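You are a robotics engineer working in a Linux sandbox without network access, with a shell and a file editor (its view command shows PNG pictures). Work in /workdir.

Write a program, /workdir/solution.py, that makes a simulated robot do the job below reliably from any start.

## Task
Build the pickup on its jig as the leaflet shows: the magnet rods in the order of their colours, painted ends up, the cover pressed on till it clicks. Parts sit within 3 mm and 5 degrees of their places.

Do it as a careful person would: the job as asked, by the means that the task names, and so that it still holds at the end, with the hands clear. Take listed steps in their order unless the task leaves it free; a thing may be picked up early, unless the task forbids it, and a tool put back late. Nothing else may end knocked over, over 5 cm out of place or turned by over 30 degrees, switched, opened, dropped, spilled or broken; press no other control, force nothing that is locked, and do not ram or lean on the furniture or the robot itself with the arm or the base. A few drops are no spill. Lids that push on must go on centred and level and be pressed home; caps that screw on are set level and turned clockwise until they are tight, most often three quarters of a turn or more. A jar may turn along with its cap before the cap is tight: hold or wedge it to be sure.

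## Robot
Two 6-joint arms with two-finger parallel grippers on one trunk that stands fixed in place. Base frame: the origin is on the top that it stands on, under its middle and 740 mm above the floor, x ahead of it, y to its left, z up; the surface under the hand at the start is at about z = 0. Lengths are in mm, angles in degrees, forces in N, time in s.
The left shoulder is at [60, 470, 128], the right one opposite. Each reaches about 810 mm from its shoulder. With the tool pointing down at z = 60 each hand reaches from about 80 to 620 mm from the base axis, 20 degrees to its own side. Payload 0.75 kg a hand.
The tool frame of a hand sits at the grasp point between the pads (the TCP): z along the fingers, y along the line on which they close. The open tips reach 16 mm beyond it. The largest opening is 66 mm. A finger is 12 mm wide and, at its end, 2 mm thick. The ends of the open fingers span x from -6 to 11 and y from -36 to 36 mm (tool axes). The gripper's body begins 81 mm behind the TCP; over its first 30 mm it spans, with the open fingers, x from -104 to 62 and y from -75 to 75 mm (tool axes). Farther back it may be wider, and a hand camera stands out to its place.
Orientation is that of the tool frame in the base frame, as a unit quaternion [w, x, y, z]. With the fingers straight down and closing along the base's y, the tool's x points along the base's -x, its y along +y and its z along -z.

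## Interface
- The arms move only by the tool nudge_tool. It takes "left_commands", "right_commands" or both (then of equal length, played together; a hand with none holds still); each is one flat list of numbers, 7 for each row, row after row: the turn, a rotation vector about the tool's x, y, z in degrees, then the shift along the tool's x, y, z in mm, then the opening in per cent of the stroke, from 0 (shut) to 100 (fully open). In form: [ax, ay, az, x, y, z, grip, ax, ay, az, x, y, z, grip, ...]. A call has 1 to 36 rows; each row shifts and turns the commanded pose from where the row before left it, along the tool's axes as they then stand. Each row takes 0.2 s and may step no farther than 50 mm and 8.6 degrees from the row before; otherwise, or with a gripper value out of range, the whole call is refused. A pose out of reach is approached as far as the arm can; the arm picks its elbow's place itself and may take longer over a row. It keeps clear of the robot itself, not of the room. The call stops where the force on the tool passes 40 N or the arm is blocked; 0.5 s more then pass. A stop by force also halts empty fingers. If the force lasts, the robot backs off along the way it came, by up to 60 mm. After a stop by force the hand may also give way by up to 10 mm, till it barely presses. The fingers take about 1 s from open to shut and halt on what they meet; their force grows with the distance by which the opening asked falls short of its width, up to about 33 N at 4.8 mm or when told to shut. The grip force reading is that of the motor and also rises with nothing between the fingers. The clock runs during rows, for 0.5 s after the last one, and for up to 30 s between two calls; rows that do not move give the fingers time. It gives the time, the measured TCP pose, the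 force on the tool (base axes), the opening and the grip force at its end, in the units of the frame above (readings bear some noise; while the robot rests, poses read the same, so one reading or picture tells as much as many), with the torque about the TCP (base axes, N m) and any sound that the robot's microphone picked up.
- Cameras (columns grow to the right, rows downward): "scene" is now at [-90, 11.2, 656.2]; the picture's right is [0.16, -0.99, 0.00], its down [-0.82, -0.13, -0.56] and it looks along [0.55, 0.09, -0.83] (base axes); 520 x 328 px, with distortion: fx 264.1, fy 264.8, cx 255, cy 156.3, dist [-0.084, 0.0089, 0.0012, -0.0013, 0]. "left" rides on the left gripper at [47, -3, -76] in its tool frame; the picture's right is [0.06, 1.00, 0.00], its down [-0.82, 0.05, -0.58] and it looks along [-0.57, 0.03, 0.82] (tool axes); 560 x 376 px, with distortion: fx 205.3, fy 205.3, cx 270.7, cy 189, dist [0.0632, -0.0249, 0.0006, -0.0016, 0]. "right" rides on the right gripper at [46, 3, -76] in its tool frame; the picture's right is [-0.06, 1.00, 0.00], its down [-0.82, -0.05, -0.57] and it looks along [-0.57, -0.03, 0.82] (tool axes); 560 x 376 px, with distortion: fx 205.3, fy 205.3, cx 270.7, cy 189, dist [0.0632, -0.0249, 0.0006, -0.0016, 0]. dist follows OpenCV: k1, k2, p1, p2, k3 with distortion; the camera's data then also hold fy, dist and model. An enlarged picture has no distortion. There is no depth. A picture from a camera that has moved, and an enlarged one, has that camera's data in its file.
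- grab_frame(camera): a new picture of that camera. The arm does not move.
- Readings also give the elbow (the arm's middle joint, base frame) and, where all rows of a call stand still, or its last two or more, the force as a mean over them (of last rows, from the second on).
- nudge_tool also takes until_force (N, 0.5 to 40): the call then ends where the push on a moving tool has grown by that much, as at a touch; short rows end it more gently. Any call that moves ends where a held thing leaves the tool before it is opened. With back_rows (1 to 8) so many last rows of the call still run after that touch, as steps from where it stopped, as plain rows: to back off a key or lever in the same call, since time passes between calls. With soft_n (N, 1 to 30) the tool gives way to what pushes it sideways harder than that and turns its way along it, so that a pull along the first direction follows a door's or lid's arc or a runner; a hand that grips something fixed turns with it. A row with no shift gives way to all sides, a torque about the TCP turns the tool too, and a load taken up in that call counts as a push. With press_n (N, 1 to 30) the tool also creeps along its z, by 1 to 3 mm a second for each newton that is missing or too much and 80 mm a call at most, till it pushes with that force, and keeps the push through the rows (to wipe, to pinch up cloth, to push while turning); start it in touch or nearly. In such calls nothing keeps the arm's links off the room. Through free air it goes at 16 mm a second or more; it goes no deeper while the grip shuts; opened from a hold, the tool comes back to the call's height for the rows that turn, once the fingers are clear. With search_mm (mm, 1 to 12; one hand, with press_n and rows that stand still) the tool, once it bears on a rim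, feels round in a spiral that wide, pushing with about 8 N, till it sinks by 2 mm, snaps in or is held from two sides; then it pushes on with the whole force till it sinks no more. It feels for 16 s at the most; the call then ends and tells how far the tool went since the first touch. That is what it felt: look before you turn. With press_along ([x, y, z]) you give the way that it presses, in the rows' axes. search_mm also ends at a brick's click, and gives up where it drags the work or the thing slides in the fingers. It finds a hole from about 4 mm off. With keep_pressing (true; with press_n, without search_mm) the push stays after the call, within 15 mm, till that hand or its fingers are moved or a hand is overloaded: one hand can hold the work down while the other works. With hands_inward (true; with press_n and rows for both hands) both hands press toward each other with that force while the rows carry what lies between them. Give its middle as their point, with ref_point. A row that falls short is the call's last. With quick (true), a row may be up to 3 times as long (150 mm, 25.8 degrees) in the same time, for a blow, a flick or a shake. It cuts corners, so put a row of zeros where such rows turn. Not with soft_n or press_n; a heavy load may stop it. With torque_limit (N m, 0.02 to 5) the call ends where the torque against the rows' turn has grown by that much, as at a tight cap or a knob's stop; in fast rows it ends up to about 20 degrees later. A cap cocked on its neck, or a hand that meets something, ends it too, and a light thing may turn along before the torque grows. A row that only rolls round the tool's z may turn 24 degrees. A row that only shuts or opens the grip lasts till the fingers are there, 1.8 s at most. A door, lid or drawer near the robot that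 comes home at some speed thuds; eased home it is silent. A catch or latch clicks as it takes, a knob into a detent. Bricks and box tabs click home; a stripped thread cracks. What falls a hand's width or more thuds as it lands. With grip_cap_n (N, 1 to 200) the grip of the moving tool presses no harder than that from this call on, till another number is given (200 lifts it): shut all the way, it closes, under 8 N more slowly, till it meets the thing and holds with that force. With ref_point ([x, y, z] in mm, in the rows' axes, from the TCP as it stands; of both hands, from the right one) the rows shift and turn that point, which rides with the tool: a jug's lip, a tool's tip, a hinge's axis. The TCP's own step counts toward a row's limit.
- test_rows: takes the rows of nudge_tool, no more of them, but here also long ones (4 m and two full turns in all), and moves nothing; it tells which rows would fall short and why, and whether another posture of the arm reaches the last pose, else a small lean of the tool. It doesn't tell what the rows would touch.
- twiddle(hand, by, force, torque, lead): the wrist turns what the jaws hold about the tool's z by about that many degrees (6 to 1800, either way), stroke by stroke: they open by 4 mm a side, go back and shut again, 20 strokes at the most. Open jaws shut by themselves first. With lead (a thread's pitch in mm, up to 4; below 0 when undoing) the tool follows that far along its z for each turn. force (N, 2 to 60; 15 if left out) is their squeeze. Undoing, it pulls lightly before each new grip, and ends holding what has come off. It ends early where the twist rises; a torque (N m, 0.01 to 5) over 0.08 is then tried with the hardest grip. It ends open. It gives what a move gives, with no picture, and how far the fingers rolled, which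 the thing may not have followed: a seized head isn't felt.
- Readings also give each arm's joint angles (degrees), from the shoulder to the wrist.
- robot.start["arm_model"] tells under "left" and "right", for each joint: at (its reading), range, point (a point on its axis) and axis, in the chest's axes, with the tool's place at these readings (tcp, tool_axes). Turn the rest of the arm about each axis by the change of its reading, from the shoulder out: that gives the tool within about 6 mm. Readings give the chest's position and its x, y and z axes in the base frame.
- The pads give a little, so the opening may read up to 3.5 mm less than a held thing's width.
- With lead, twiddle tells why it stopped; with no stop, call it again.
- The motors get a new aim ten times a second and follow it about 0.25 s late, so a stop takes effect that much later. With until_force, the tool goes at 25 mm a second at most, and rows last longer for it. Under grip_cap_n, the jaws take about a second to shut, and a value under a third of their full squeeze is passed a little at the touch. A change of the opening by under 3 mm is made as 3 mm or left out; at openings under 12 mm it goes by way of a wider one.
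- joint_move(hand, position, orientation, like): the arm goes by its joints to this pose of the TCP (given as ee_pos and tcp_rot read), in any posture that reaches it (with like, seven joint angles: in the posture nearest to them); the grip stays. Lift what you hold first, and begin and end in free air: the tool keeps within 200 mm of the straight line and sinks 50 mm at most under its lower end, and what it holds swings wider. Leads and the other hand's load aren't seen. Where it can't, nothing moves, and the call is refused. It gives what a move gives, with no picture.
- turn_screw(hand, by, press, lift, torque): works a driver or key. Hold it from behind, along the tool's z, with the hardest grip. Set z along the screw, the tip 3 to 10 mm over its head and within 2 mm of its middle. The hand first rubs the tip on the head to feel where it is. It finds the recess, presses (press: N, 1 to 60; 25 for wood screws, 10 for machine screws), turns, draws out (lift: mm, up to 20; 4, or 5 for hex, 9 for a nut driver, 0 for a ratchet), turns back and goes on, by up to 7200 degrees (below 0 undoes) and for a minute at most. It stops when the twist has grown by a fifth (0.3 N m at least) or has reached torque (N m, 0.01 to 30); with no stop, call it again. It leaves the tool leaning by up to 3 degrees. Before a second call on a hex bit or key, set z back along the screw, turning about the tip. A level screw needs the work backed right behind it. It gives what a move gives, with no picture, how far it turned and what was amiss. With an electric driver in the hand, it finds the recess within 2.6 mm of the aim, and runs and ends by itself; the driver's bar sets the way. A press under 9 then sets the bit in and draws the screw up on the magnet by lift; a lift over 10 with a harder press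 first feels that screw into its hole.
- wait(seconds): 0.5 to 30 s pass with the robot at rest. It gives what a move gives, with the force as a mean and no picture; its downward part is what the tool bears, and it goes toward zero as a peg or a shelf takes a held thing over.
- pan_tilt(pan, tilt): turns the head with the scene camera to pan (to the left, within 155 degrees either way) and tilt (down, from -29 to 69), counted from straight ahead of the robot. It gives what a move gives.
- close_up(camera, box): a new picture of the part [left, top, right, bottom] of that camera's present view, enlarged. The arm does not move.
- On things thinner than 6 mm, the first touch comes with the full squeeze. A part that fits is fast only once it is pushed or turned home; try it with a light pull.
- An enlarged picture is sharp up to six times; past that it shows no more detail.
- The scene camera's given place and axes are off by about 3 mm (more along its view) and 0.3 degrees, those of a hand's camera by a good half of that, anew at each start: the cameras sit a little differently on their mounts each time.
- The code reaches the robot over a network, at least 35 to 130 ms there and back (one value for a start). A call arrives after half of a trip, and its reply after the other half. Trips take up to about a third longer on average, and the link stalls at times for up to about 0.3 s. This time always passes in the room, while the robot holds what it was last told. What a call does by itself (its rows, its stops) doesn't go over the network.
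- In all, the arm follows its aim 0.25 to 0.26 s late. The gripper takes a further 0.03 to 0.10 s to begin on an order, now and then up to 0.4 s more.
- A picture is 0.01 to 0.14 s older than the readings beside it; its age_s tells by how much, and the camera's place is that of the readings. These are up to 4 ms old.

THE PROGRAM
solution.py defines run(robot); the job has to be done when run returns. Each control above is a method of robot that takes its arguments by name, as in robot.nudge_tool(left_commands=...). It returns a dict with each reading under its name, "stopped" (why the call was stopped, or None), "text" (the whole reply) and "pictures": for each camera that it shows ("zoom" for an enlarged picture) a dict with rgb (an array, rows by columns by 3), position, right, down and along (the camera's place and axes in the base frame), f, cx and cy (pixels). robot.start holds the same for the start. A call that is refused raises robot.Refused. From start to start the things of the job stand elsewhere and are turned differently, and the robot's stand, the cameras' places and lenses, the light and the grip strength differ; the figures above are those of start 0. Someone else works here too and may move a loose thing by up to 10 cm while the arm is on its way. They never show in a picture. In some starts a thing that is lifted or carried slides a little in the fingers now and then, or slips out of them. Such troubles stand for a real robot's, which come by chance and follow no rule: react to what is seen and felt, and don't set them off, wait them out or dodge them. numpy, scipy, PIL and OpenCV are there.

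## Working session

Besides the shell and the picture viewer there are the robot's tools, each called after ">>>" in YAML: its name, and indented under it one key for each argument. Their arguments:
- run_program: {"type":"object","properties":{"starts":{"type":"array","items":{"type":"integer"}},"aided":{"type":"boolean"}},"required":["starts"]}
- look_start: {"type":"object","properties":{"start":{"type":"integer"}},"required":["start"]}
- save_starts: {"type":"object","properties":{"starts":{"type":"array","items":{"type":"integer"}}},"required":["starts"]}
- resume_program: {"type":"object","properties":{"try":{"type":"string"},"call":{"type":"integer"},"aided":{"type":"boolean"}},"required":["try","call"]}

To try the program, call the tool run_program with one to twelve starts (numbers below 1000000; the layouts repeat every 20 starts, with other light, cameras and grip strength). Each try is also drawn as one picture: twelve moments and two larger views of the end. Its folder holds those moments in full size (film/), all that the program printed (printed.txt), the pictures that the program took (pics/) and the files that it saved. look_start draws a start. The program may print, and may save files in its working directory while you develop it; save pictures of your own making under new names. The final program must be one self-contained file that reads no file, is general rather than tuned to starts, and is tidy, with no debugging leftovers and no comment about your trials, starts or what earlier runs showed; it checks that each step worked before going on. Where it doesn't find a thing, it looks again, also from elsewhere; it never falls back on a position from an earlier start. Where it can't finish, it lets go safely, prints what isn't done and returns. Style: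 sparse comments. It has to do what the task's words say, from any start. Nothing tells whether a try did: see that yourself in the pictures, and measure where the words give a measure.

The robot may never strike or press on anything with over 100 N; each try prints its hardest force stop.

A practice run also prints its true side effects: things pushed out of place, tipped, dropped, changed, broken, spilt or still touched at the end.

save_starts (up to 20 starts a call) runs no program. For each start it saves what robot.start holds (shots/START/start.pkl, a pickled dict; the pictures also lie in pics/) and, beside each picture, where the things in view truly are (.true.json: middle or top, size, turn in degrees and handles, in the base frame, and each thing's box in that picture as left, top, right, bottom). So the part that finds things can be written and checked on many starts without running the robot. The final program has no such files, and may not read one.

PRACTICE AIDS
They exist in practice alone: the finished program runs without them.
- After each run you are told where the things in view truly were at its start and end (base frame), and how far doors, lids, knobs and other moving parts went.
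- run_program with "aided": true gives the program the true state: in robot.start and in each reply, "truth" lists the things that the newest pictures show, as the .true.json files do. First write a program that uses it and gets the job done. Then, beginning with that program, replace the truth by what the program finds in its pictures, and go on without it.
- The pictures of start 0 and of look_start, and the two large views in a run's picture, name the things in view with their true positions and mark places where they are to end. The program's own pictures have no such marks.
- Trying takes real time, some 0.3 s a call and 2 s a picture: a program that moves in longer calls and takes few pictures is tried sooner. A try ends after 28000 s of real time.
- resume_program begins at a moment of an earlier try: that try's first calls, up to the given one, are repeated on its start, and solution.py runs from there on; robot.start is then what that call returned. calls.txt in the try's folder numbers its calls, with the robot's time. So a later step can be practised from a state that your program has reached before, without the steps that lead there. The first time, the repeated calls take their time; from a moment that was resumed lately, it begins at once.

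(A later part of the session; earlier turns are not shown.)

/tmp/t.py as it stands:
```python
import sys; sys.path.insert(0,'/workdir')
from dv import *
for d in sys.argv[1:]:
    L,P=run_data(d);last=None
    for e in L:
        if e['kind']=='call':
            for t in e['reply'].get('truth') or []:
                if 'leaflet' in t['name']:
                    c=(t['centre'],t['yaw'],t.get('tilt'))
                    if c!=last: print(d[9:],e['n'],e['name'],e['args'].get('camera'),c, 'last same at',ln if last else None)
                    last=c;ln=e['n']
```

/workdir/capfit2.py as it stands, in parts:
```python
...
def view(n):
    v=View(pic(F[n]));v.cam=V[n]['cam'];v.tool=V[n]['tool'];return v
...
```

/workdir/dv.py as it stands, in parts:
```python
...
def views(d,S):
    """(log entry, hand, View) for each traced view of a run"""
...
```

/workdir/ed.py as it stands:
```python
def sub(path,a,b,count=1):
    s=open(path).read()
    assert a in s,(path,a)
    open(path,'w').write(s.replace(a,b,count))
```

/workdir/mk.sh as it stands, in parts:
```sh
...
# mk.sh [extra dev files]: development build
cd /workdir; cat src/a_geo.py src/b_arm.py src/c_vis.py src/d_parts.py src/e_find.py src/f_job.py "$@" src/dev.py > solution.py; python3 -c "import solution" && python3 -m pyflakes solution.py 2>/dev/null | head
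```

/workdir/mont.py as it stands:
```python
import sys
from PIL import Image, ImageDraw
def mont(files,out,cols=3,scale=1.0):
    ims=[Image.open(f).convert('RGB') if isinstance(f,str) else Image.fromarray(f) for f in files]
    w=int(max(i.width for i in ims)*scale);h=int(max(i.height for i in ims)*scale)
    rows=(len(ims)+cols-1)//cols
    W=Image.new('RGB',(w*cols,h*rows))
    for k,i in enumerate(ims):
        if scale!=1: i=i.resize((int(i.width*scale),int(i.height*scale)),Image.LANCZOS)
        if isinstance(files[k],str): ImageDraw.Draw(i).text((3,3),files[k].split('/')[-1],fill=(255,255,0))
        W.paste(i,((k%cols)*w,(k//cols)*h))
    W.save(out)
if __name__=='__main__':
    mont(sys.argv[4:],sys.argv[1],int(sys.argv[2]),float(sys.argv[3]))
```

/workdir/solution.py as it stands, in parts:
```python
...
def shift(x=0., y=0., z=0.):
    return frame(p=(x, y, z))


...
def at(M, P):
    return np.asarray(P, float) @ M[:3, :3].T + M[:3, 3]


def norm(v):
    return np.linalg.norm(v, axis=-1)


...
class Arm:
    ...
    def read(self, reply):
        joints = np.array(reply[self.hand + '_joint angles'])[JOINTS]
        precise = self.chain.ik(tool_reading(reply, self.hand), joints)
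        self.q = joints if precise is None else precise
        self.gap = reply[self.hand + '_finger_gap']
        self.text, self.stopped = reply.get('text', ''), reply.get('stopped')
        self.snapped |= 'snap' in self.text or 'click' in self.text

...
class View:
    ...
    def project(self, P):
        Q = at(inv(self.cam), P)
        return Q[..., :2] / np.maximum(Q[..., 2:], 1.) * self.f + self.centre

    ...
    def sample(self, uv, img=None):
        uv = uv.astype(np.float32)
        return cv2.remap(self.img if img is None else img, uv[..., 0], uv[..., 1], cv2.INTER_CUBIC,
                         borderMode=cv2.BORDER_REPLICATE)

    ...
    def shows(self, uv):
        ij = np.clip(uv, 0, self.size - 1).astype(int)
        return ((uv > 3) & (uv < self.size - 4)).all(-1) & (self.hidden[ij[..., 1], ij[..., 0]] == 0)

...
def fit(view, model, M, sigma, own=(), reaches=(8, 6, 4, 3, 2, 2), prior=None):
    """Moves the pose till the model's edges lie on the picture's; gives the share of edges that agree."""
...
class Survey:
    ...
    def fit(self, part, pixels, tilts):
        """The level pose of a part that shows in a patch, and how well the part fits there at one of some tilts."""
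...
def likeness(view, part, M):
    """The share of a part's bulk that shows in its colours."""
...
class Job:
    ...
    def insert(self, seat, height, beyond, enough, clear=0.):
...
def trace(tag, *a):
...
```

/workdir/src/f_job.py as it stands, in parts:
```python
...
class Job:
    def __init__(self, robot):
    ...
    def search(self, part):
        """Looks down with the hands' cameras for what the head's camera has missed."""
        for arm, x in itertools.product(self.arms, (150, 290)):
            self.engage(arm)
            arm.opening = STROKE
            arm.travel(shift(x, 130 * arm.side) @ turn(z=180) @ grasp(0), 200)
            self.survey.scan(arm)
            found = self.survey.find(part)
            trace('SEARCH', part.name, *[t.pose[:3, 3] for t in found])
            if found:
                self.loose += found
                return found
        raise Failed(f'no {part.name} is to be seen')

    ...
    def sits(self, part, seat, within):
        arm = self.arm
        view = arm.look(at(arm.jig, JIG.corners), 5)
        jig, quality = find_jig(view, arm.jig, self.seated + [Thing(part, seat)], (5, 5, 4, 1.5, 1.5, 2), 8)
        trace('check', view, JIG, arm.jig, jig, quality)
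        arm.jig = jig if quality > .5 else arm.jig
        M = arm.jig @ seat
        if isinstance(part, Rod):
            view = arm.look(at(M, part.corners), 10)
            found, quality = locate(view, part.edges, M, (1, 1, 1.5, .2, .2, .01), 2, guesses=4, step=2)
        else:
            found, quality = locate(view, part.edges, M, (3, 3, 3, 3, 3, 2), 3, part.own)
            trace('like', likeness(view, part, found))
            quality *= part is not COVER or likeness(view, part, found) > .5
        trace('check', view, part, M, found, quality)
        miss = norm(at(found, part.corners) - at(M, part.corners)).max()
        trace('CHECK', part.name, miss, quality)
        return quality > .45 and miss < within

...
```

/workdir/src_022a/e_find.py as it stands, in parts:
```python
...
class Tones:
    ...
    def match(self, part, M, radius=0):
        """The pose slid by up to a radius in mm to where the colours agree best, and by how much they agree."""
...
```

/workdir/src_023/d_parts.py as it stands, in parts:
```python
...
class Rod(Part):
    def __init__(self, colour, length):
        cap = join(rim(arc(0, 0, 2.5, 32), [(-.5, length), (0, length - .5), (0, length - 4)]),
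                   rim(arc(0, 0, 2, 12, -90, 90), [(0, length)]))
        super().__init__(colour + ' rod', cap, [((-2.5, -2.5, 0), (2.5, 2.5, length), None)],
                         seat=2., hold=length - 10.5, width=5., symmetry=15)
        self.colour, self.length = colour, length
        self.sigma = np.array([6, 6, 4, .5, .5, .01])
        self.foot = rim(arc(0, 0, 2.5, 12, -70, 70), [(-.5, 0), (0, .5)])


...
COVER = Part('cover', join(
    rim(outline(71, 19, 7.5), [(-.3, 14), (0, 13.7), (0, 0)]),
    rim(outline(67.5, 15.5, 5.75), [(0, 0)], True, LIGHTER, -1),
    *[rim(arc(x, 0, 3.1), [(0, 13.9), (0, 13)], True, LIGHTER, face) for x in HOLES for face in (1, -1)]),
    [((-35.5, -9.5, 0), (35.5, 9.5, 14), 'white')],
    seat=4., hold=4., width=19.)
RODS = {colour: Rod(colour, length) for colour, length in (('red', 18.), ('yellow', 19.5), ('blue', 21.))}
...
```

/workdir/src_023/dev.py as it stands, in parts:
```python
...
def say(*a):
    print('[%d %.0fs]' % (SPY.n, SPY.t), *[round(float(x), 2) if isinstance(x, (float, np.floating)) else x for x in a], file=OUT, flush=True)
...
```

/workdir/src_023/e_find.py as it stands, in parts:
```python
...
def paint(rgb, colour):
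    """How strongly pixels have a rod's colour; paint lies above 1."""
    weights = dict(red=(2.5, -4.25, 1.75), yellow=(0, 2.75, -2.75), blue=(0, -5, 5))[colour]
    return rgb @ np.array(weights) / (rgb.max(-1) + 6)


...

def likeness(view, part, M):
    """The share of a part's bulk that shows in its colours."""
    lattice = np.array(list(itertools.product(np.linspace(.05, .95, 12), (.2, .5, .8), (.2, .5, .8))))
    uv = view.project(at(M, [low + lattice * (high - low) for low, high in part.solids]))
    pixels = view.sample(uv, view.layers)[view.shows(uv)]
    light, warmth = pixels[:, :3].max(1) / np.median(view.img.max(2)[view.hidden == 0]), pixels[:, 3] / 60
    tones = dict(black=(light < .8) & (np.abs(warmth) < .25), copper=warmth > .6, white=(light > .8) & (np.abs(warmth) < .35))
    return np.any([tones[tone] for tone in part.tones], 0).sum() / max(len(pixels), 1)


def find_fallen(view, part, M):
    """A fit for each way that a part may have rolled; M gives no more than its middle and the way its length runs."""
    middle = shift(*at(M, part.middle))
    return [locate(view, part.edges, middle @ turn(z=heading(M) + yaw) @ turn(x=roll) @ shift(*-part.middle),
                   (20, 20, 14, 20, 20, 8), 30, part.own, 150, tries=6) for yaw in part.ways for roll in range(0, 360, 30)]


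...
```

>>> run_program:
  starts: [7,18,1,13]
  aided: true

```text
start 7: the program ran to its end; ended at 380 s after 296 calls; force stops 0; side effects: none; picture: runs/024_start7/film.png
truly, at the start (base frame, mm): copper base plate middle [130.0, 210.0, 19.0], turned -90.0 degrees; wound bobbin middle [315.0, 6.0, 17.0], turned -61.0 degrees; long magnet rod middle [200.0, -80.0, 20.0], turned -90.0 degrees; white pickup cover middle [332.0, 258.0, 14.0], turned -106.0 degrees; pickup leaflet middle [460.0, 40.0, 133.0], turned -90.0 degrees
truly, at the end (base frame, mm): copper base plate middle [176.0, 39.0, 36.0], turned -90.0 degrees; wound bobbin middle [170.0, 39.0, 45.0], turned -90.0 degrees; short magnet rod middle [175.0, 65.0, 46.0], turned 61.0 degrees; medium magnet rod middle [113.0, 23.0, 19.0], turned -95.0 degrees; long magnet rod middle [140.0, -176.0, 20.0], turned -90.0 degrees; long magnet rod middle [200.0, -80.0, 20.0], turned -90.0 degrees; short magnet rod middle [175.0, 24.0, 46.0], turned 27.0 degrees; medium magnet rod middle [138.0, -203.0, 19.0], turned 99.0 degrees; white pickup cover middle [175.0, 39.0, 47.0], turned 90.0 degrees; pickup leaflet middle [460.0, 40.0, 133.0], turned -90.0 degrees; pickup jig middle [175.0, 40.0, 26.0], turned -90.0 degrees; brown parts board middle [195.0, 40.0, 9.0], turned -90.0 degrees

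start 18: the program ran to its end; ended at 406 s after 302 calls; force stops 0; side effects: none; picture: runs/024_start18/film.png
truly, at the start (base frame, mm): copper base plate middle [130.0, 210.0, 19.0], turned -90.0 degrees; wound bobbin middle [275.0, 17.0, 17.0], turned 0.0 degrees; short magnet rod middle [204.0, 120.0, 18.0], turned -131.0 degrees; long magnet rod middle [200.0, -80.0, 20.0], turned -90.0 degrees; white pickup cover middle [322.0, 256.0, 16.0], turned 73.0 degrees; pickup leaflet middle [460.0, 40.0, 133.0], turned -90.0 degrees; pickup jig middle [175.0, 40.0, 26.0], turned -90.0 degrees; brown parts board middle [195.0, 40.0, 9.0], turned -90.0 degrees
truly, at the end (base frame, mm): copper base plate middle [175.0, 39.0, 36.0], turned -90.0 degrees; wound bobbin middle [170.0, 39.0, 45.0], turned -90.0 degrees; short magnet rod middle [175.0, 65.0, 46.0], turned -99.0 degrees; long magnet rod middle [140.0, -176.0, 20.0], turned -90.0 degrees; long magnet rod middle [200.0, -80.0, 20.0], turned -90.0 degrees; short magnet rod middle [175.0, 24.0, 46.0], turned 164.0 degrees; white pickup cover middle [175.0, 39.0, 47.0], turned -90.0 degrees; pickup leaflet middle [460.0, 40.0, 133.0], turned -90.0 degrees; pickup jig middle [175.0, 40.0, 26.0], turned -90.0 degrees; brown parts board middle [195.0, 40.0, 9.0], turned -90.0 degrees

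start 1: the program ran to its end; ended at 357 s after 292 calls; force stops 0; side effects: none; picture: runs/024_start1/film.png
truly, at the start (base frame, mm): copper base plate middle [130.0, 210.0, 19.0], turned -90.0 degrees; wound bobbin middle [295.0, 79.0, 17.0], turned -60.0 degrees; short magnet rod middle [253.0, -39.0, 18.0], turned -179.0 degrees; long magnet rod middle [200.0, -80.0, 20.0], turned -90.0 degrees; short magnet rod middle [261.0, -228.0, 18.0], turned -27.0 degrees; white pickup cover middle [196.0, 256.0, 16.0], turned 28.0 degrees; pickup leaflet middle [463.0, 27.0, 133.0], turned -89.0 degrees; brown parts board middle [195.0, 40.0, 9.0], turned -90.0 degrees; pickup jig middle [175.0, 40.0, 26.0], turned -90.0 degrees
truly, at the end (base frame, mm): copper base plate middle [175.0, 39.0, 36.0], turned -90.0 degrees; wound bobbin middle [170.0, 39.0, 45.0], turned -90.0 degrees; short magnet rod middle [175.0, 23.0, 46.0], turned 169.0 degrees; medium magnet rod middle [112.0, -105.0, 19.0], turned -61.0 degrees; long magnet rod middle [140.0, -176.0, 20.0], turned -90.0 degrees; long magnet rod middle [200.0, -80.0, 20.0], turned -90.0 degrees; short magnet rod middle [175.0, 65.0, 46.0], turned -43.0 degrees; white pickup cover middle [175.0, 39.0, 47.0], turned 90.0 degrees; pickup leaflet middle [463.0, 27.0, 133.0], turned -89.0 degrees; pickup jig middle [175.0, 40.0, 26.0], turned -90.0 degrees; brown parts board middle [195.0, 40.0, 9.0], turned -90.0 degrees

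start 13: the program ran to its end; ended at 333 s after 453 calls; force stops 0; side effects: none; picture: runs/024_start13/film.png
truly, at the start (base frame, mm): copper base plate middle [130.0, 160.0, 19.0], turned -90.0 degrees; wound bobbin middle [195.0, 160.0, 17.0], turned -90.0 degrees; short magnet rod middle [295.0, -44.0, 18.0], turned -101.0 degrees; long magnet rod middle [140.0, -226.0, 20.0], turned -90.0 degrees; long magnet rod middle [200.0, -130.0, 20.0], turned -90.0 degrees; white pickup cover middle [289.0, 111.0, 16.0], turned -60.0 degrees; pickup leaflet middle [451.0, -131.0, 133.0], turned -91.0 degrees; pickup jig middle [175.0, -10.0, 26.0], turned -90.0 degrees; brown parts board middle [195.0, -10.0, 9.0], turned -90.0 degrees
truly, at the end (base frame, mm): copper base plate middle [92.0, 93.0, 13.0], turned -77.0 degrees; wound bobbin middle [170.0, -10.0, 43.0], turned -90.0 degrees; short magnet rod middle [175.0, 16.0, 44.0], turned -144.0 degrees; medium magnet rod middle [82.0, -119.0, 19.0], turned -101.0 degrees; long magnet rod middle [140.0, -226.0, 20.0], turned -90.0 degrees; long magnet rod middle [200.0, -130.0, 20.0], turned -90.0 degrees; white pickup cover middle [289.0, 111.0, 16.0], turned -60.0 degrees; pickup leaflet middle [451.0, -131.0, 133.0], turned -91.0 degrees; brown parts board middle [195.0, -10.0, 9.0], turned -90.0 degrees; pickup jig middle [175.0, -10.0, 26.0], turned -90.0 degrees
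Not done: no red rod is to be seen
```

```bash
cd /workdir && for d in runs/024_*; do echo == $d; grep -v "PECK\|LOST" $d/brief.txt | tail -n +2| cut -c1-130; grep '!!' $d/say.txt | cut -c1-140; done; python3 /tmp/t.py runs/024_* | grep -v "at None"
```

```text
== runs/024_start1
31 PLAN plate [125.  209.9  18. ] 0.0 4.0 left [-0.  4.  0.]
43 DROP [202.4 169.3  14. ]
53 CHECK plate 0.0 0.0
55 CHECK plate 3.6 0.5
55 FAILED the plate does not sit in its place
71 SURVEY pla[200, 165, 18] bob[295, 82, 9] cov[191, 256, 9] yel[53, -233, 0] yel[108, -106, 9] blu[197, -81, 9] blu[137, -178, 9]
71 PLAN plate [200.5 164.5  18. ] 0.0 9.5 left [-0.  4.  0.]
96 CHECK plate 1.5 0.8
96 PLAN bobbin [294.9  82.1   9. ] 0.0 5.0 left [-0. 12.  0.]
110 FAILED the jig is not where it was
110 PUTBACK bobbin
137 SURVEY bob[294, 83, 9] cov[191, 256, 9] yel[53, -233, 0] yel[108, -106, 9] blu[197, -81, 9] blu[137, -178, 9]
137 PLAN bobbin [293.9  83.1   9. ] 0.0 7.9 right [-0. 12.  0.]
165 CHECK bobbin 0.4 0.6
177 SEARCH red rod [ 258.5 -226.7    9. ]
177 PLAN red rod [ 258.5 -226.7    9. ] 0.0 4.8 right [-0. 12.  0.]
204 CHECK red rod 0.8 0.8
216 SEARCH red rod
227 SEARCH red rod [249.2 -36.5   9. ]
227 PLAN red rod [249.2 -36.5   9. ] 0.0 5.7 left [-0. 12.  0.]
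255 CHECK red rod 0.6 0.8
255 PLAN cover [190.7 256.1   9. ] 0.0 2.8 left [-0. 12.  0.]
281 CHECK cover 2.3 0.8
287 PRESS 0 True [-0.1  0.  -0.1 -0.4 -0.7  0. ]
291 CHECK cover 1.0 0.9
END 292 356.8
[287 348s]    !! nudge_tool None heard: snap
== runs/024_start13
31 PLAN plate [127.3 155.1  18. ] 0.0 4.4 left [-0.  4.  0.]
42 DROP [98.  97.6 14. ]
52 CHECK plate 0.6 0.6
52 PLAN bobbin [196.6 154.8   9. ] 0.0 4.5 left [-0.  4.  0.]
66 FAILED the jig is not where it was
66 PUTBACK bobbin
92 SURVEY bob[194, 157, 9] cov[286, 107, 9] yel[65, -261, 9] yel[80, -123, 9] blu[199, -134, 9] blu[139, -230, 9]
92 PLAN bobbin [194.1 157.3   9. ] 0.0 9.5 left [-0.  4.  0.]
121 CHECK bobbin 2.2 0.8
132 SEARCH red rod
143 SEARCH red rod [294.4 -44.4   9. ]
143 PLAN red rod [294.4 -44.4   9. ] 0.0 6.0 left [-0. 12.  0.]
171 CHECK red rod 0.6 0.8
182 SEARCH red rod
193 SEARCH red rod
205 SEARCH red rod
216 SEARCH red rod
216 FAILED no red rod is to be seen
230 SURVEY cov[286, 107, 9] yel[65, -261, 9] yel[80, -123, 9] blu[199, -134, 9] blu[139, -230, 9]
241 SEARCH red rod
252 SEARCH red rod
264 SEARCH red rod
275 SEARCH red rod
275 FAILED no red rod is to be seen
289 SURVEY cov[286, 106, 9] yel[67, -265, 0] yel[80, -124, 9] blu[199, -135, 9] blu[139, -231, 9]
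300 SEARCH red rod
311 SEARCH red rod
323 SEARCH red rod
334 SEARCH red rod
334 FAILED no red rod is to be seen
348 SURVEY cov[286, 106, 9] yel[67, -265, 0] yel[80, -124, 9] blu[199, -135, 9] blu[139, -231, 9]
359 SEARCH red rod
370 SEARCH red rod
382 SEARCH red rod
393 SEARCH red rod
393 FAILED no red rod is to be seen
407 SURVEY cov[286, 106, 9] yel[67, -265, 0] yel[80, -124, 9] blu[199, -135, 9] blu[139, -231, 9]
418 SEARCH red rod
429 SEARCH red rod
441 SEARCH red rod
452 SEARCH red rod
452 FAILED no red rod is to be seen
END 453 332.6
== runs/024_start18
31 PLAN plate [132.3 214.4  18. ] 0.0 4.0 left [-0.  4.  0.]
42 DROP [212.  264.8  14. ]
52 CHECK plate 0.0 0.0
54 CHECK plate 4.6 0.5
54 FAILED the plate does not sit in its place
70 SURVEY pla[209, 260, 18] bob[276, 26, 9] cov[329, 263, 0] yel[76, -199, 9] yel[53, 210, 0] blu[141, -171, 9] blu[201, -75, 9]
70 PLAN plate [208.9 260.   18. ] 0.0 8.9 left [-0.  4.  0.]
98 CHECK plate 1.0 0.8
98 PLAN bobbin [276.1  26.1   9. ] 0.0 5.3 left [-0. 12.  0.]
112 FAILED the jig is not where it was
112 PUTBACK bobbin
138 SURVEY bob[276, 27, 9] cov[330, 263, 0] yel[76, -199, 9] yel[53, 210, 0] blu[141, -171, 9] blu[201, -75, 9]
138 PLAN bobbin [275.5  26.9   9. ] 0.0 6.7 right [-0. 12.  0.]
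150 FALLEN [275.5  21.9  16.5] 0:0.00
150 FAILED the bobbin is not where it was
166 SURVEY bob[269, -66, 9] cov[329, 264, 0] yel[76, -199, 9] yel[53, 210, 0] blu[202, -75, 9] blu[142, -171, 9]
166 PLAN bobbin [269.2 -65.8   9. ] 0.0 9.9 right [-0. 12.  0.]
194 CHECK bobbin 0.5 0.7
206 SEARCH red rod [  99.  -105.8    9. ] [205.8 122.9   9. ]
206 PLAN red rod [205.8 122.9   9. ] 0.0 4.5 left [-0. 12.  0.]
237 CHECK red rod 0.6 0.6
237 PLAN red rod [  99.  -105.8    9. ] 0.0 5.3 right [-0. 12.  0.]
263 CHECK red rod 0.7 0.8
263 PLAN cover [329.4 263.6   0. ] 0.0 10.1 left [-0.  4.  0.]
293 CHECK cover 2.1 0.9
297 PRESS 0 True [-2.5  0.6 -0.6 -0.5 -1.6 -0. ]
301 CHECK cover 0.8 0.9
END 302 406.1
[297 398s]    !! nudge_tool None heard: snap
== runs/024_start7
32 PLAN plate [130.1 207.9  18. ] 0.0 4.0 left [-0.  4.  0.]
44 DROP [211.8 258.8  14. ]
54 CHECK plate 0.0 0.0
56 CHECK plate 2.6 0.4
56 FAILED the plate does not sit in its place
73 SURVEY pla[206, 253, 18] bob[319, 7, 9] cov[330, 254, 9] yel[139, -205, 9] yel[113, 21, 9] blu[201, -82, 9] blu[141, -178, 9]
73 PLAN plate [206.1 253.   18. ] 0.0 8.9 left [-0.  4.  0.]
98 CHECK plate 2.0 0.8
98 PLAN bobbin [318.6   7.3   9. ] 0.0 5.6 left [-0. 12.  0.]
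115 FAILED the jig is not where it was
115 PUTBACK bobbin
142 SURVEY bob[319, 8, 9] cov[329, 253, 9] yel[139, -205, 9] yel[113, 21, 9] blu[201, -82, 9] blu[141, -178, 9]
142 PLAN bobbin [318.6   7.8   9. ] 0.0 6.8 right [-0. 12.  0.]
171 CHECK bobbin 1.0 0.6
183 SEARCH red rod [280.6 175.7   9. ] [87.4 12.   9. ]
183 PLAN red rod [280.6 175.7   9. ] 0.0 4.3 left [-0. 12.  0.]
210 CHECK red rod 1.1 0.6
210 PLAN red rod [87.4 12.   9. ] 0.0 6.1 left [-0.  4.  0.]
241 CHECK red rod 0.8 0.9
241 PLAN cover [329.4 252.8   9. ] 0.0 3.8 left [-0. 12.  0.]
253 FALLEN [334.6 255.6  12.7] 23:0.67 23:0.65 24:0.64 24:0.62 23:0.60 12:0.28
253 REPLAN 23.1 12.8 [17.9 11.9  1.9]
285 CHECK cover 2.0 0.8
291 PRESS 0 True [-2.3 -0.2 -0.2 -0.1 -1.7 -0.2]
295 CHECK cover 0.8 0.9
END 296 379.9
[291 372s]    !! nudge_tool None heard: snap
```

```bash
cd /workdir && cat > /tmp/t2.py <<'E'
import sys; sys.path.insert(0,'/workdir')
from dv import *
import solution as S
ims=[]
for d in sorted(glob.glob('runs/018_*')+glob.glob('runs/02[234]_*')):
    out=[]
    for e,h,v in views(d,S):
        if e['name']=='check_plate':
            M=e['poses'][0];P=S.PLATE
            q=S.fit(v,P.edges,M,(.1,)*6,reaches=(2,))[1]
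            pts=S.at(M,[[[x,y,2] for x in np.linspace(-34,34,18) for y in(-7,0,7)]]);uv=v.project(pts);px=v.sample(uv,v.layers)[v.shows(uv)]
            out.append('%d q%.2f like%.2f warm%s'%(e['n'],q,S.likeness(v,P,M),(np.percentile(px[:,3],[10,50,90])/60).round(2) if len(px) else None))
    print(d[5:],*out)
E
python3 /tmp/t2.py
```

```text
018_start120 52 q0.78 like0.94 warm[0.72 0.75 0.78]
018_start121 48 q0.80 like1.00 warm[1.03 1.06 1.09]
018_start122 55 q0.81 like1.00 warm[0.95 0.96 1.  ]
018_start123 48 q0.76 like1.00 warm[0.94 0.96 0.98]
018_start124 53 q0.69 like0.97 warm[0.96 0.98 1.01]
018_start125 51 q0.80 like1.00 warm[1.04 1.05 1.08]
018_start126 53 q0.80 like0.94 warm[0.92 0.95 0.98]
018_start127 50 q0.76 like1.00 warm[1.03 1.05 1.08]
018_start128 53 q0.70 like0.97 warm[1.   1.01 1.04]
018_start129 55 q0.73 like1.00 warm[0.95 0.96 0.99]
018_start130 50 q0.82 like0.97 warm[0.93 0.96 0.99]
018_start131 55 q0.74 like1.00 warm[0.93 0.95 0.97]
022_start15 63 q0.75 like0.97 warm[0.95 0.98 1.01]
022_start17 62 q0.79 like0.97 warm[0.88 0.92 0.98]
022_start18 59 q0.75 like0.96 warm[0.84 0.9  1.  ]
022_start4 59 q0.74 like0.97 warm[0.92 0.95 0.98]
022_start7 60 q0.76 like1.00 warm[0.96 1.   1.03]
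022_start9 68 q0.75 like0.97 warm[0.87 0.89 0.92]
023_start11 57 q0.78 like0.97 warm[0.98 1.01 1.05]
023_start15 61 q0.81 like1.00 warm[0.95 0.97 1.01]
023_start17 60 q0.78 like0.97 warm[0.89 0.92 0.95]
023_start18 57 q0.77 like0.97 warm[0.84 0.89 0.98]
023_start19 57 q0.89 like0.97 warm[0.82 0.88 0.92]
023_start2 60 q0.81 like1.00 warm[0.91 0.93 0.97]
023_start35 60 q0.87 like0.97 warm[0.83 0.86 0.91]
023_start4 60 q0.76 like0.97 warm[0.91 0.94 0.98]
024_start1 53 q0.00 like0.00 warmNone 55 q0.48 like0.00 warm[0.09 0.1  0.11] 96 q0.74 like0.97 warm[0.97 0.99 1.04]
024_start13 52 q0.54 like0.00 warm[-0.18  0.05  0.09]
024_start18 52 q0.00 like0.00 warmNone 54 q0.55 like0.00 warm[0.   0.01 0.03] 98 q0.85 like0.94 warm[0.85 0.9  0.97]
024_start7 54 q0.00 like0.00 warmNone 56 q0.31 like0.00 warm[0.1  0.11 0.12] 98 q0.73 like1.00 warm[0.96 1.   1.03]
```

```bash
cd /workdir && cat > /tmp/t2.py <<'E'
import sys; sys.path.insert(0,'/workdir')
from dv import *
import solution as S
R={}
for d in sorted(glob.glob('runs/018_*')+glob.glob('runs/02[234]_*')):
    for e,h,v in views(d,S):
        if e['name'] in('check_bobbin','check_cover'):
            P=S.BOBBIN if 'bob' in e['name'] else S.COVER;M=e['poses'][0]
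            q=S.fit(v,P.edges,M,(.1,)*6,P.own,reaches=(2,))[1];miss=S.norm(S.at(M,P.corners)-S.at(e['prior'],P.corners)).max()
            R.setdefault(P.name,[]).append((round(float(q),2),round(float(S.likeness(v,P,M)),2),round(float(miss),1)))
for k,v in R.items(): print(k,sorted(v))
E
python3 /tmp/t2.py
```

```text
bobbin [(0.27, 0.5, 7.1), (0.28, 0.44, 7.1), (0.28, 0.76, 3.8), (0.28, 0.83, 4.9), (0.28, 0.92, 2.1), (0.3, 0.44, 3.2), (0.31, 0.15, 3.4), (0.31, 0.47, 6.3), (0.31, 1.0, 2.4), (0.32, 0.18, 4.6), (0.32, 0.75, 0.9), (0.33, 0.24, 2.7), (0.33, 0.74, 3.5), (0.34, 0.16, 1.4), (0.34, 0.53, 6.8), (0.35, 0.85, 5.0), (0.35, 0.94, 3.0), (0.36, 0.99, 0.9), (0.4, 0.74, 7.2), (0.4, 0.79, 4.0), (0.41, 0.53, 6.0), (0.41, 0.91, 8.9), (0.42, 0.99, 5.8), (0.44, 0.89, 6.0), (0.45, 0.91, 7.2), (0.48, 0.89, 6.3), (0.6, 0.92, 1.0), (0.6, 0.94, 0.4), (0.61, 0.94, 0.3), (0.62, 0.94, 0.8), (0.62, 0.94, 0.9), (0.63, 0.94, 0.4), (0.65, 0.93, 0.6), (0.66, 0.93, 0.5), (0.66, 0.93, 0.8), (0.66, 0.94, 0.4), (0.66, 0.94, 0.5), (0.67, 0.93, 0.4), (0.67, 0.93, 0.5), (0.67, 0.93, 0.6), (0.67, 0.94, 0.5), (0.68, 0.93, 0.4), (0.68, 0.93, 0.6), (0.68, 0.93, 0.6), (0.68, 0.93, 0.8), (0.68, 0.94, 0.5), (0.69, 0.95, 0.8), (0.7, 0.94, 0.5), (0.71, 0.94, 0.7), (0.72, 0.94, 0.9), (0.72, 0.95, 0.7), (0.73, 0.93, 0.7), (0.74, 0.94, 0.5), (0.76, 0.91, 2.2), (0.77, 0.95, 0.8)]
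cover [(0.3, 0.0, 1.5), (0.36, 0.0, 2.2), (0.41, 0.0, 2.2), (0.44, 0.0, 1.0), (0.47, 0.0, 1.8), (0.51, 0.0, 4.3), (0.53, 0.01, 3.3), (0.6, 0.0, 2.5), (0.67, 0.77, 1.0), (0.67, 0.79, 1.5), (0.69, 0.81, 1.9), (0.72, 0.8, 1.0), (0.72, 0.8, 1.7), (0.73, 0.78, 1.0), (0.73, 0.8, 0.8), (0.73, 0.8, 1.5), (0.73, 0.81, 0.9), (0.74, 0.79, 1.1), (0.74, 0.8, 0.9), (0.77, 0.8, 0.9), (0.8, 0.82, 2.3), (0.83, 0.83, 0.8), (0.83, 0.83, 1.0), (0.84, 0.83, 2.1), (0.85, 0.83, 0.8), (0.85, 0.83, 1.0), (0.85, 0.83, 14.0), (0.87, 0.83, 2.0), (0.88, 0.82, 14.3)]
```

```bash
cd /workdir && python3 - <<'E'
from ed import sub
sub('src/d_parts.py',"""        super().__init__(colour + ' rod', cap, [((-2.5, -2.5, 0), (2.5, 2.5, length), None)],
                         seat=2., hold=length - 10.5, width=5., symmetry=15)""","""        solids = [((-2.5, -2.5, 0), (2.5, 2.5, length), None), ((-2, -2, length - 3), (2, 2, length), colour)]
        super().__init__(colour + ' rod', cap, solids, seat=2., hold=length - 10.5, width=5., symmetry=15)""")
s=open('src/e_find.py').read()
a=s.index("def likeness(");b=s.index("def find_fallen(")
s=s[:a]+'''def likeness(view, part, M):
    """The share of a part's bulk that shows in its colours."""
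    lattice = np.array(list(itertools.product(np.linspace(.05, .95, 12), (.2, .5, .8), (.2, .5, .8))))
    uv = view.project(at(M, [low + lattice * (high - low) for (low, high), tone in zip(part.solids, part.tones) if tone]))
    pixels = view.sample(uv, view.layers)[view.shows(uv)]
    light, warmth = pixels[:, :3].max(1) / np.median(view.img.max(2)[view.hidden == 0]), pixels[:, 3] / 60
    tones = {colour: paint(pixels[:, :3], colour) > .8 for colour in RODS}
    tones.update(black=(light < .8) & (np.abs(warmth) < .25), white=(light > .8) & (np.abs(warmth) < .35), copper=warmth > .55)
    return np.any([tones[tone] for tone in part.tones if tone], 0).sum() / max(len(pixels), 1)


'''+s[b:]
open('src/e_find.py','w').write(s)
f='src/f_job.py'
sub(f,"""            trace('like', likeness(view, part, found))
            quality *= part is not COVER or likeness(view, part, found) > .5
""","")
sub(f,"""        trace('CHECK', part.name, miss, quality)
        return quality > .45 and miss < within""","""        trace('CHECK', part.name, miss, quality, likeness(view, part, found))
        return miss < within and quality > .48 and likeness(view, part, found) > .5""")
sub(f,"itertools.product(self.arms, (150, 290))","itertools.product(self.arms, (190, 300, 80))")
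sub(f,"shift(x, 130 * arm.side)","shift(x, 150 * arm.side)")
E
./mk.sh; cat > /tmp/t2.py <<'E'
import sys; sys.path.insert(0,'/workdir')
from dv import *
import solution as S
R={}
for d in sorted(glob.glob('runs/018_*')+glob.glob('runs/024_*')):
    for e,h,v in views(d,S):
        if e['name'] in('check_red','check_yellow','check_blue'):
            P=S.RODS[e['name'][6:]];M=e['poses'][0]
            q=S.fit(v,P.edges,M,(.1,)*6,P.own,reaches=(2,))[1];miss=S.norm(S.at(M,P.corners)-S.at(e['prior'],P.corners)).max()
            R.setdefault(P.name,[]).append((round(float(q),2),round(float(S.likeness(v,P,M)),2),round(float(miss),1)))
for k,v in R.items(): print(k,len(v),np.percentile(v,[0,10,50,100],axis=0).T)
E
python3 /tmp/t2.py
```

```text
red rod 31 [[0.57 0.61 0.75 0.86]
 [1.   1.   1.   1.  ]
 [0.2  0.3  0.6  1.6 ]]
yellow rod 24 [[0.75 0.83 0.91 1.  ]
 [1.   1.   1.   1.  ]
 [0.5  0.63 0.95 2.3 ]]
blue rod 24 [[0.66 0.79 0.86 0.95]
 [1.   1.   1.   1.  ]
 [0.5  0.7  0.8  1.2 ]]
```

```bash
cd /workdir && python3 - <<'E'
import glob,re,collections,numpy as np
np.set_printoptions(precision=2,suppress=True)
Q=collections.defaultdict(list)
for f in glob.glob('runs/01[78]_*/say.txt'):
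    for l in open(f):
        m=re.match(r'\[.*?\] check (\w+)( rod)? \[(.*)\]',l)
        if m: Q[m[1]].append([float(x) for x in m[3].split()])
for k,v in Q.items(): v=np.array(v);print(k,len(v),v.mean(0),v.std(0),np.abs(v).max(0))
E
```

```text
jig 217 [-0.11  0.39 -0.18  0.14 -0.14  0.09] [0.8  0.55 0.44 0.27 0.42 0.21] [5.52 1.88 2.4  0.91 1.06 1.06]
plate 24 [ 0.05 -0.02 -0.64 -0.06  0.54 -0.03] [0.23 0.15 0.41 0.25 0.46 0.18] [0.57 0.31 1.36 0.63 1.36 0.4 ]
bobbin 24 [-0.06  0.02 -0.01  0.05  0.03  0.01] [0.33 0.28 0.25 0.39 0.26 0.14] [0.57 0.6  0.55 0.95 0.56 0.41]
red 48 [ 0.03 -0.04  0.32  0.    0.    0.  ] [0.41 0.36 0.36 0.01 0.01 0.  ] [1.02 0.76 1.21 0.02 0.02 0.  ]
yellow 48 [ 0.38 -0.08  0.55  0.   -0.    0.  ] [0.55 0.37 0.32 0.01 0.01 0.  ] [1.68 1.02 1.5  0.02 0.02 0.  ]
blue 48 [ 0.49 -0.05  0.42 -0.   -0.01  0.  ] [0.4  0.35 0.24 0.01 0.01 0.  ] [1.28 0.77 1.21 0.02 0.03 0.  ]
cover 25 [ 0.05 -0.09  1.24  0.09  0.18  0.12] [0.63 0.36 1.52 0.55 1.41 0.33] [2.51 0.78 8.43 2.35 6.84 0.67]
```

```bash
cd /workdir && ls runs/004_start0/pics | head -20; ls runs/024_start7/pics | head -20; python3 mont.py /tmp/a.png 3 1 $(ls runs/004_start0/pics/*zoom.png | head -9)
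```

```text
000_left.json
000_left.png
000_right.json
000_right.png
000_scene.json
000_scene.png
003_scene.json
003_scene.png
004_zoom.json
004_zoom.png
005_zoom.json
005_zoom.png
006_zoom.json
006_zoom.png
007_zoom.json
007_zoom.png
008_zoom.json
008_zoom.png
009_zoom.json
009_zoom.png
000_left.json
000_left.png
000_right.json
000_right.png
000_scene.json
000_scene.png
004_scene.json
004_scene.png
005_zoom.json
005_zoom.png
006_zoom.json
006_zoom.png
007_zoom.json
007_zoom.png
008_zoom.json
008_zoom.png
009_zoom.json
009_zoom.png
010_zoom.json
010_zoom.png
```

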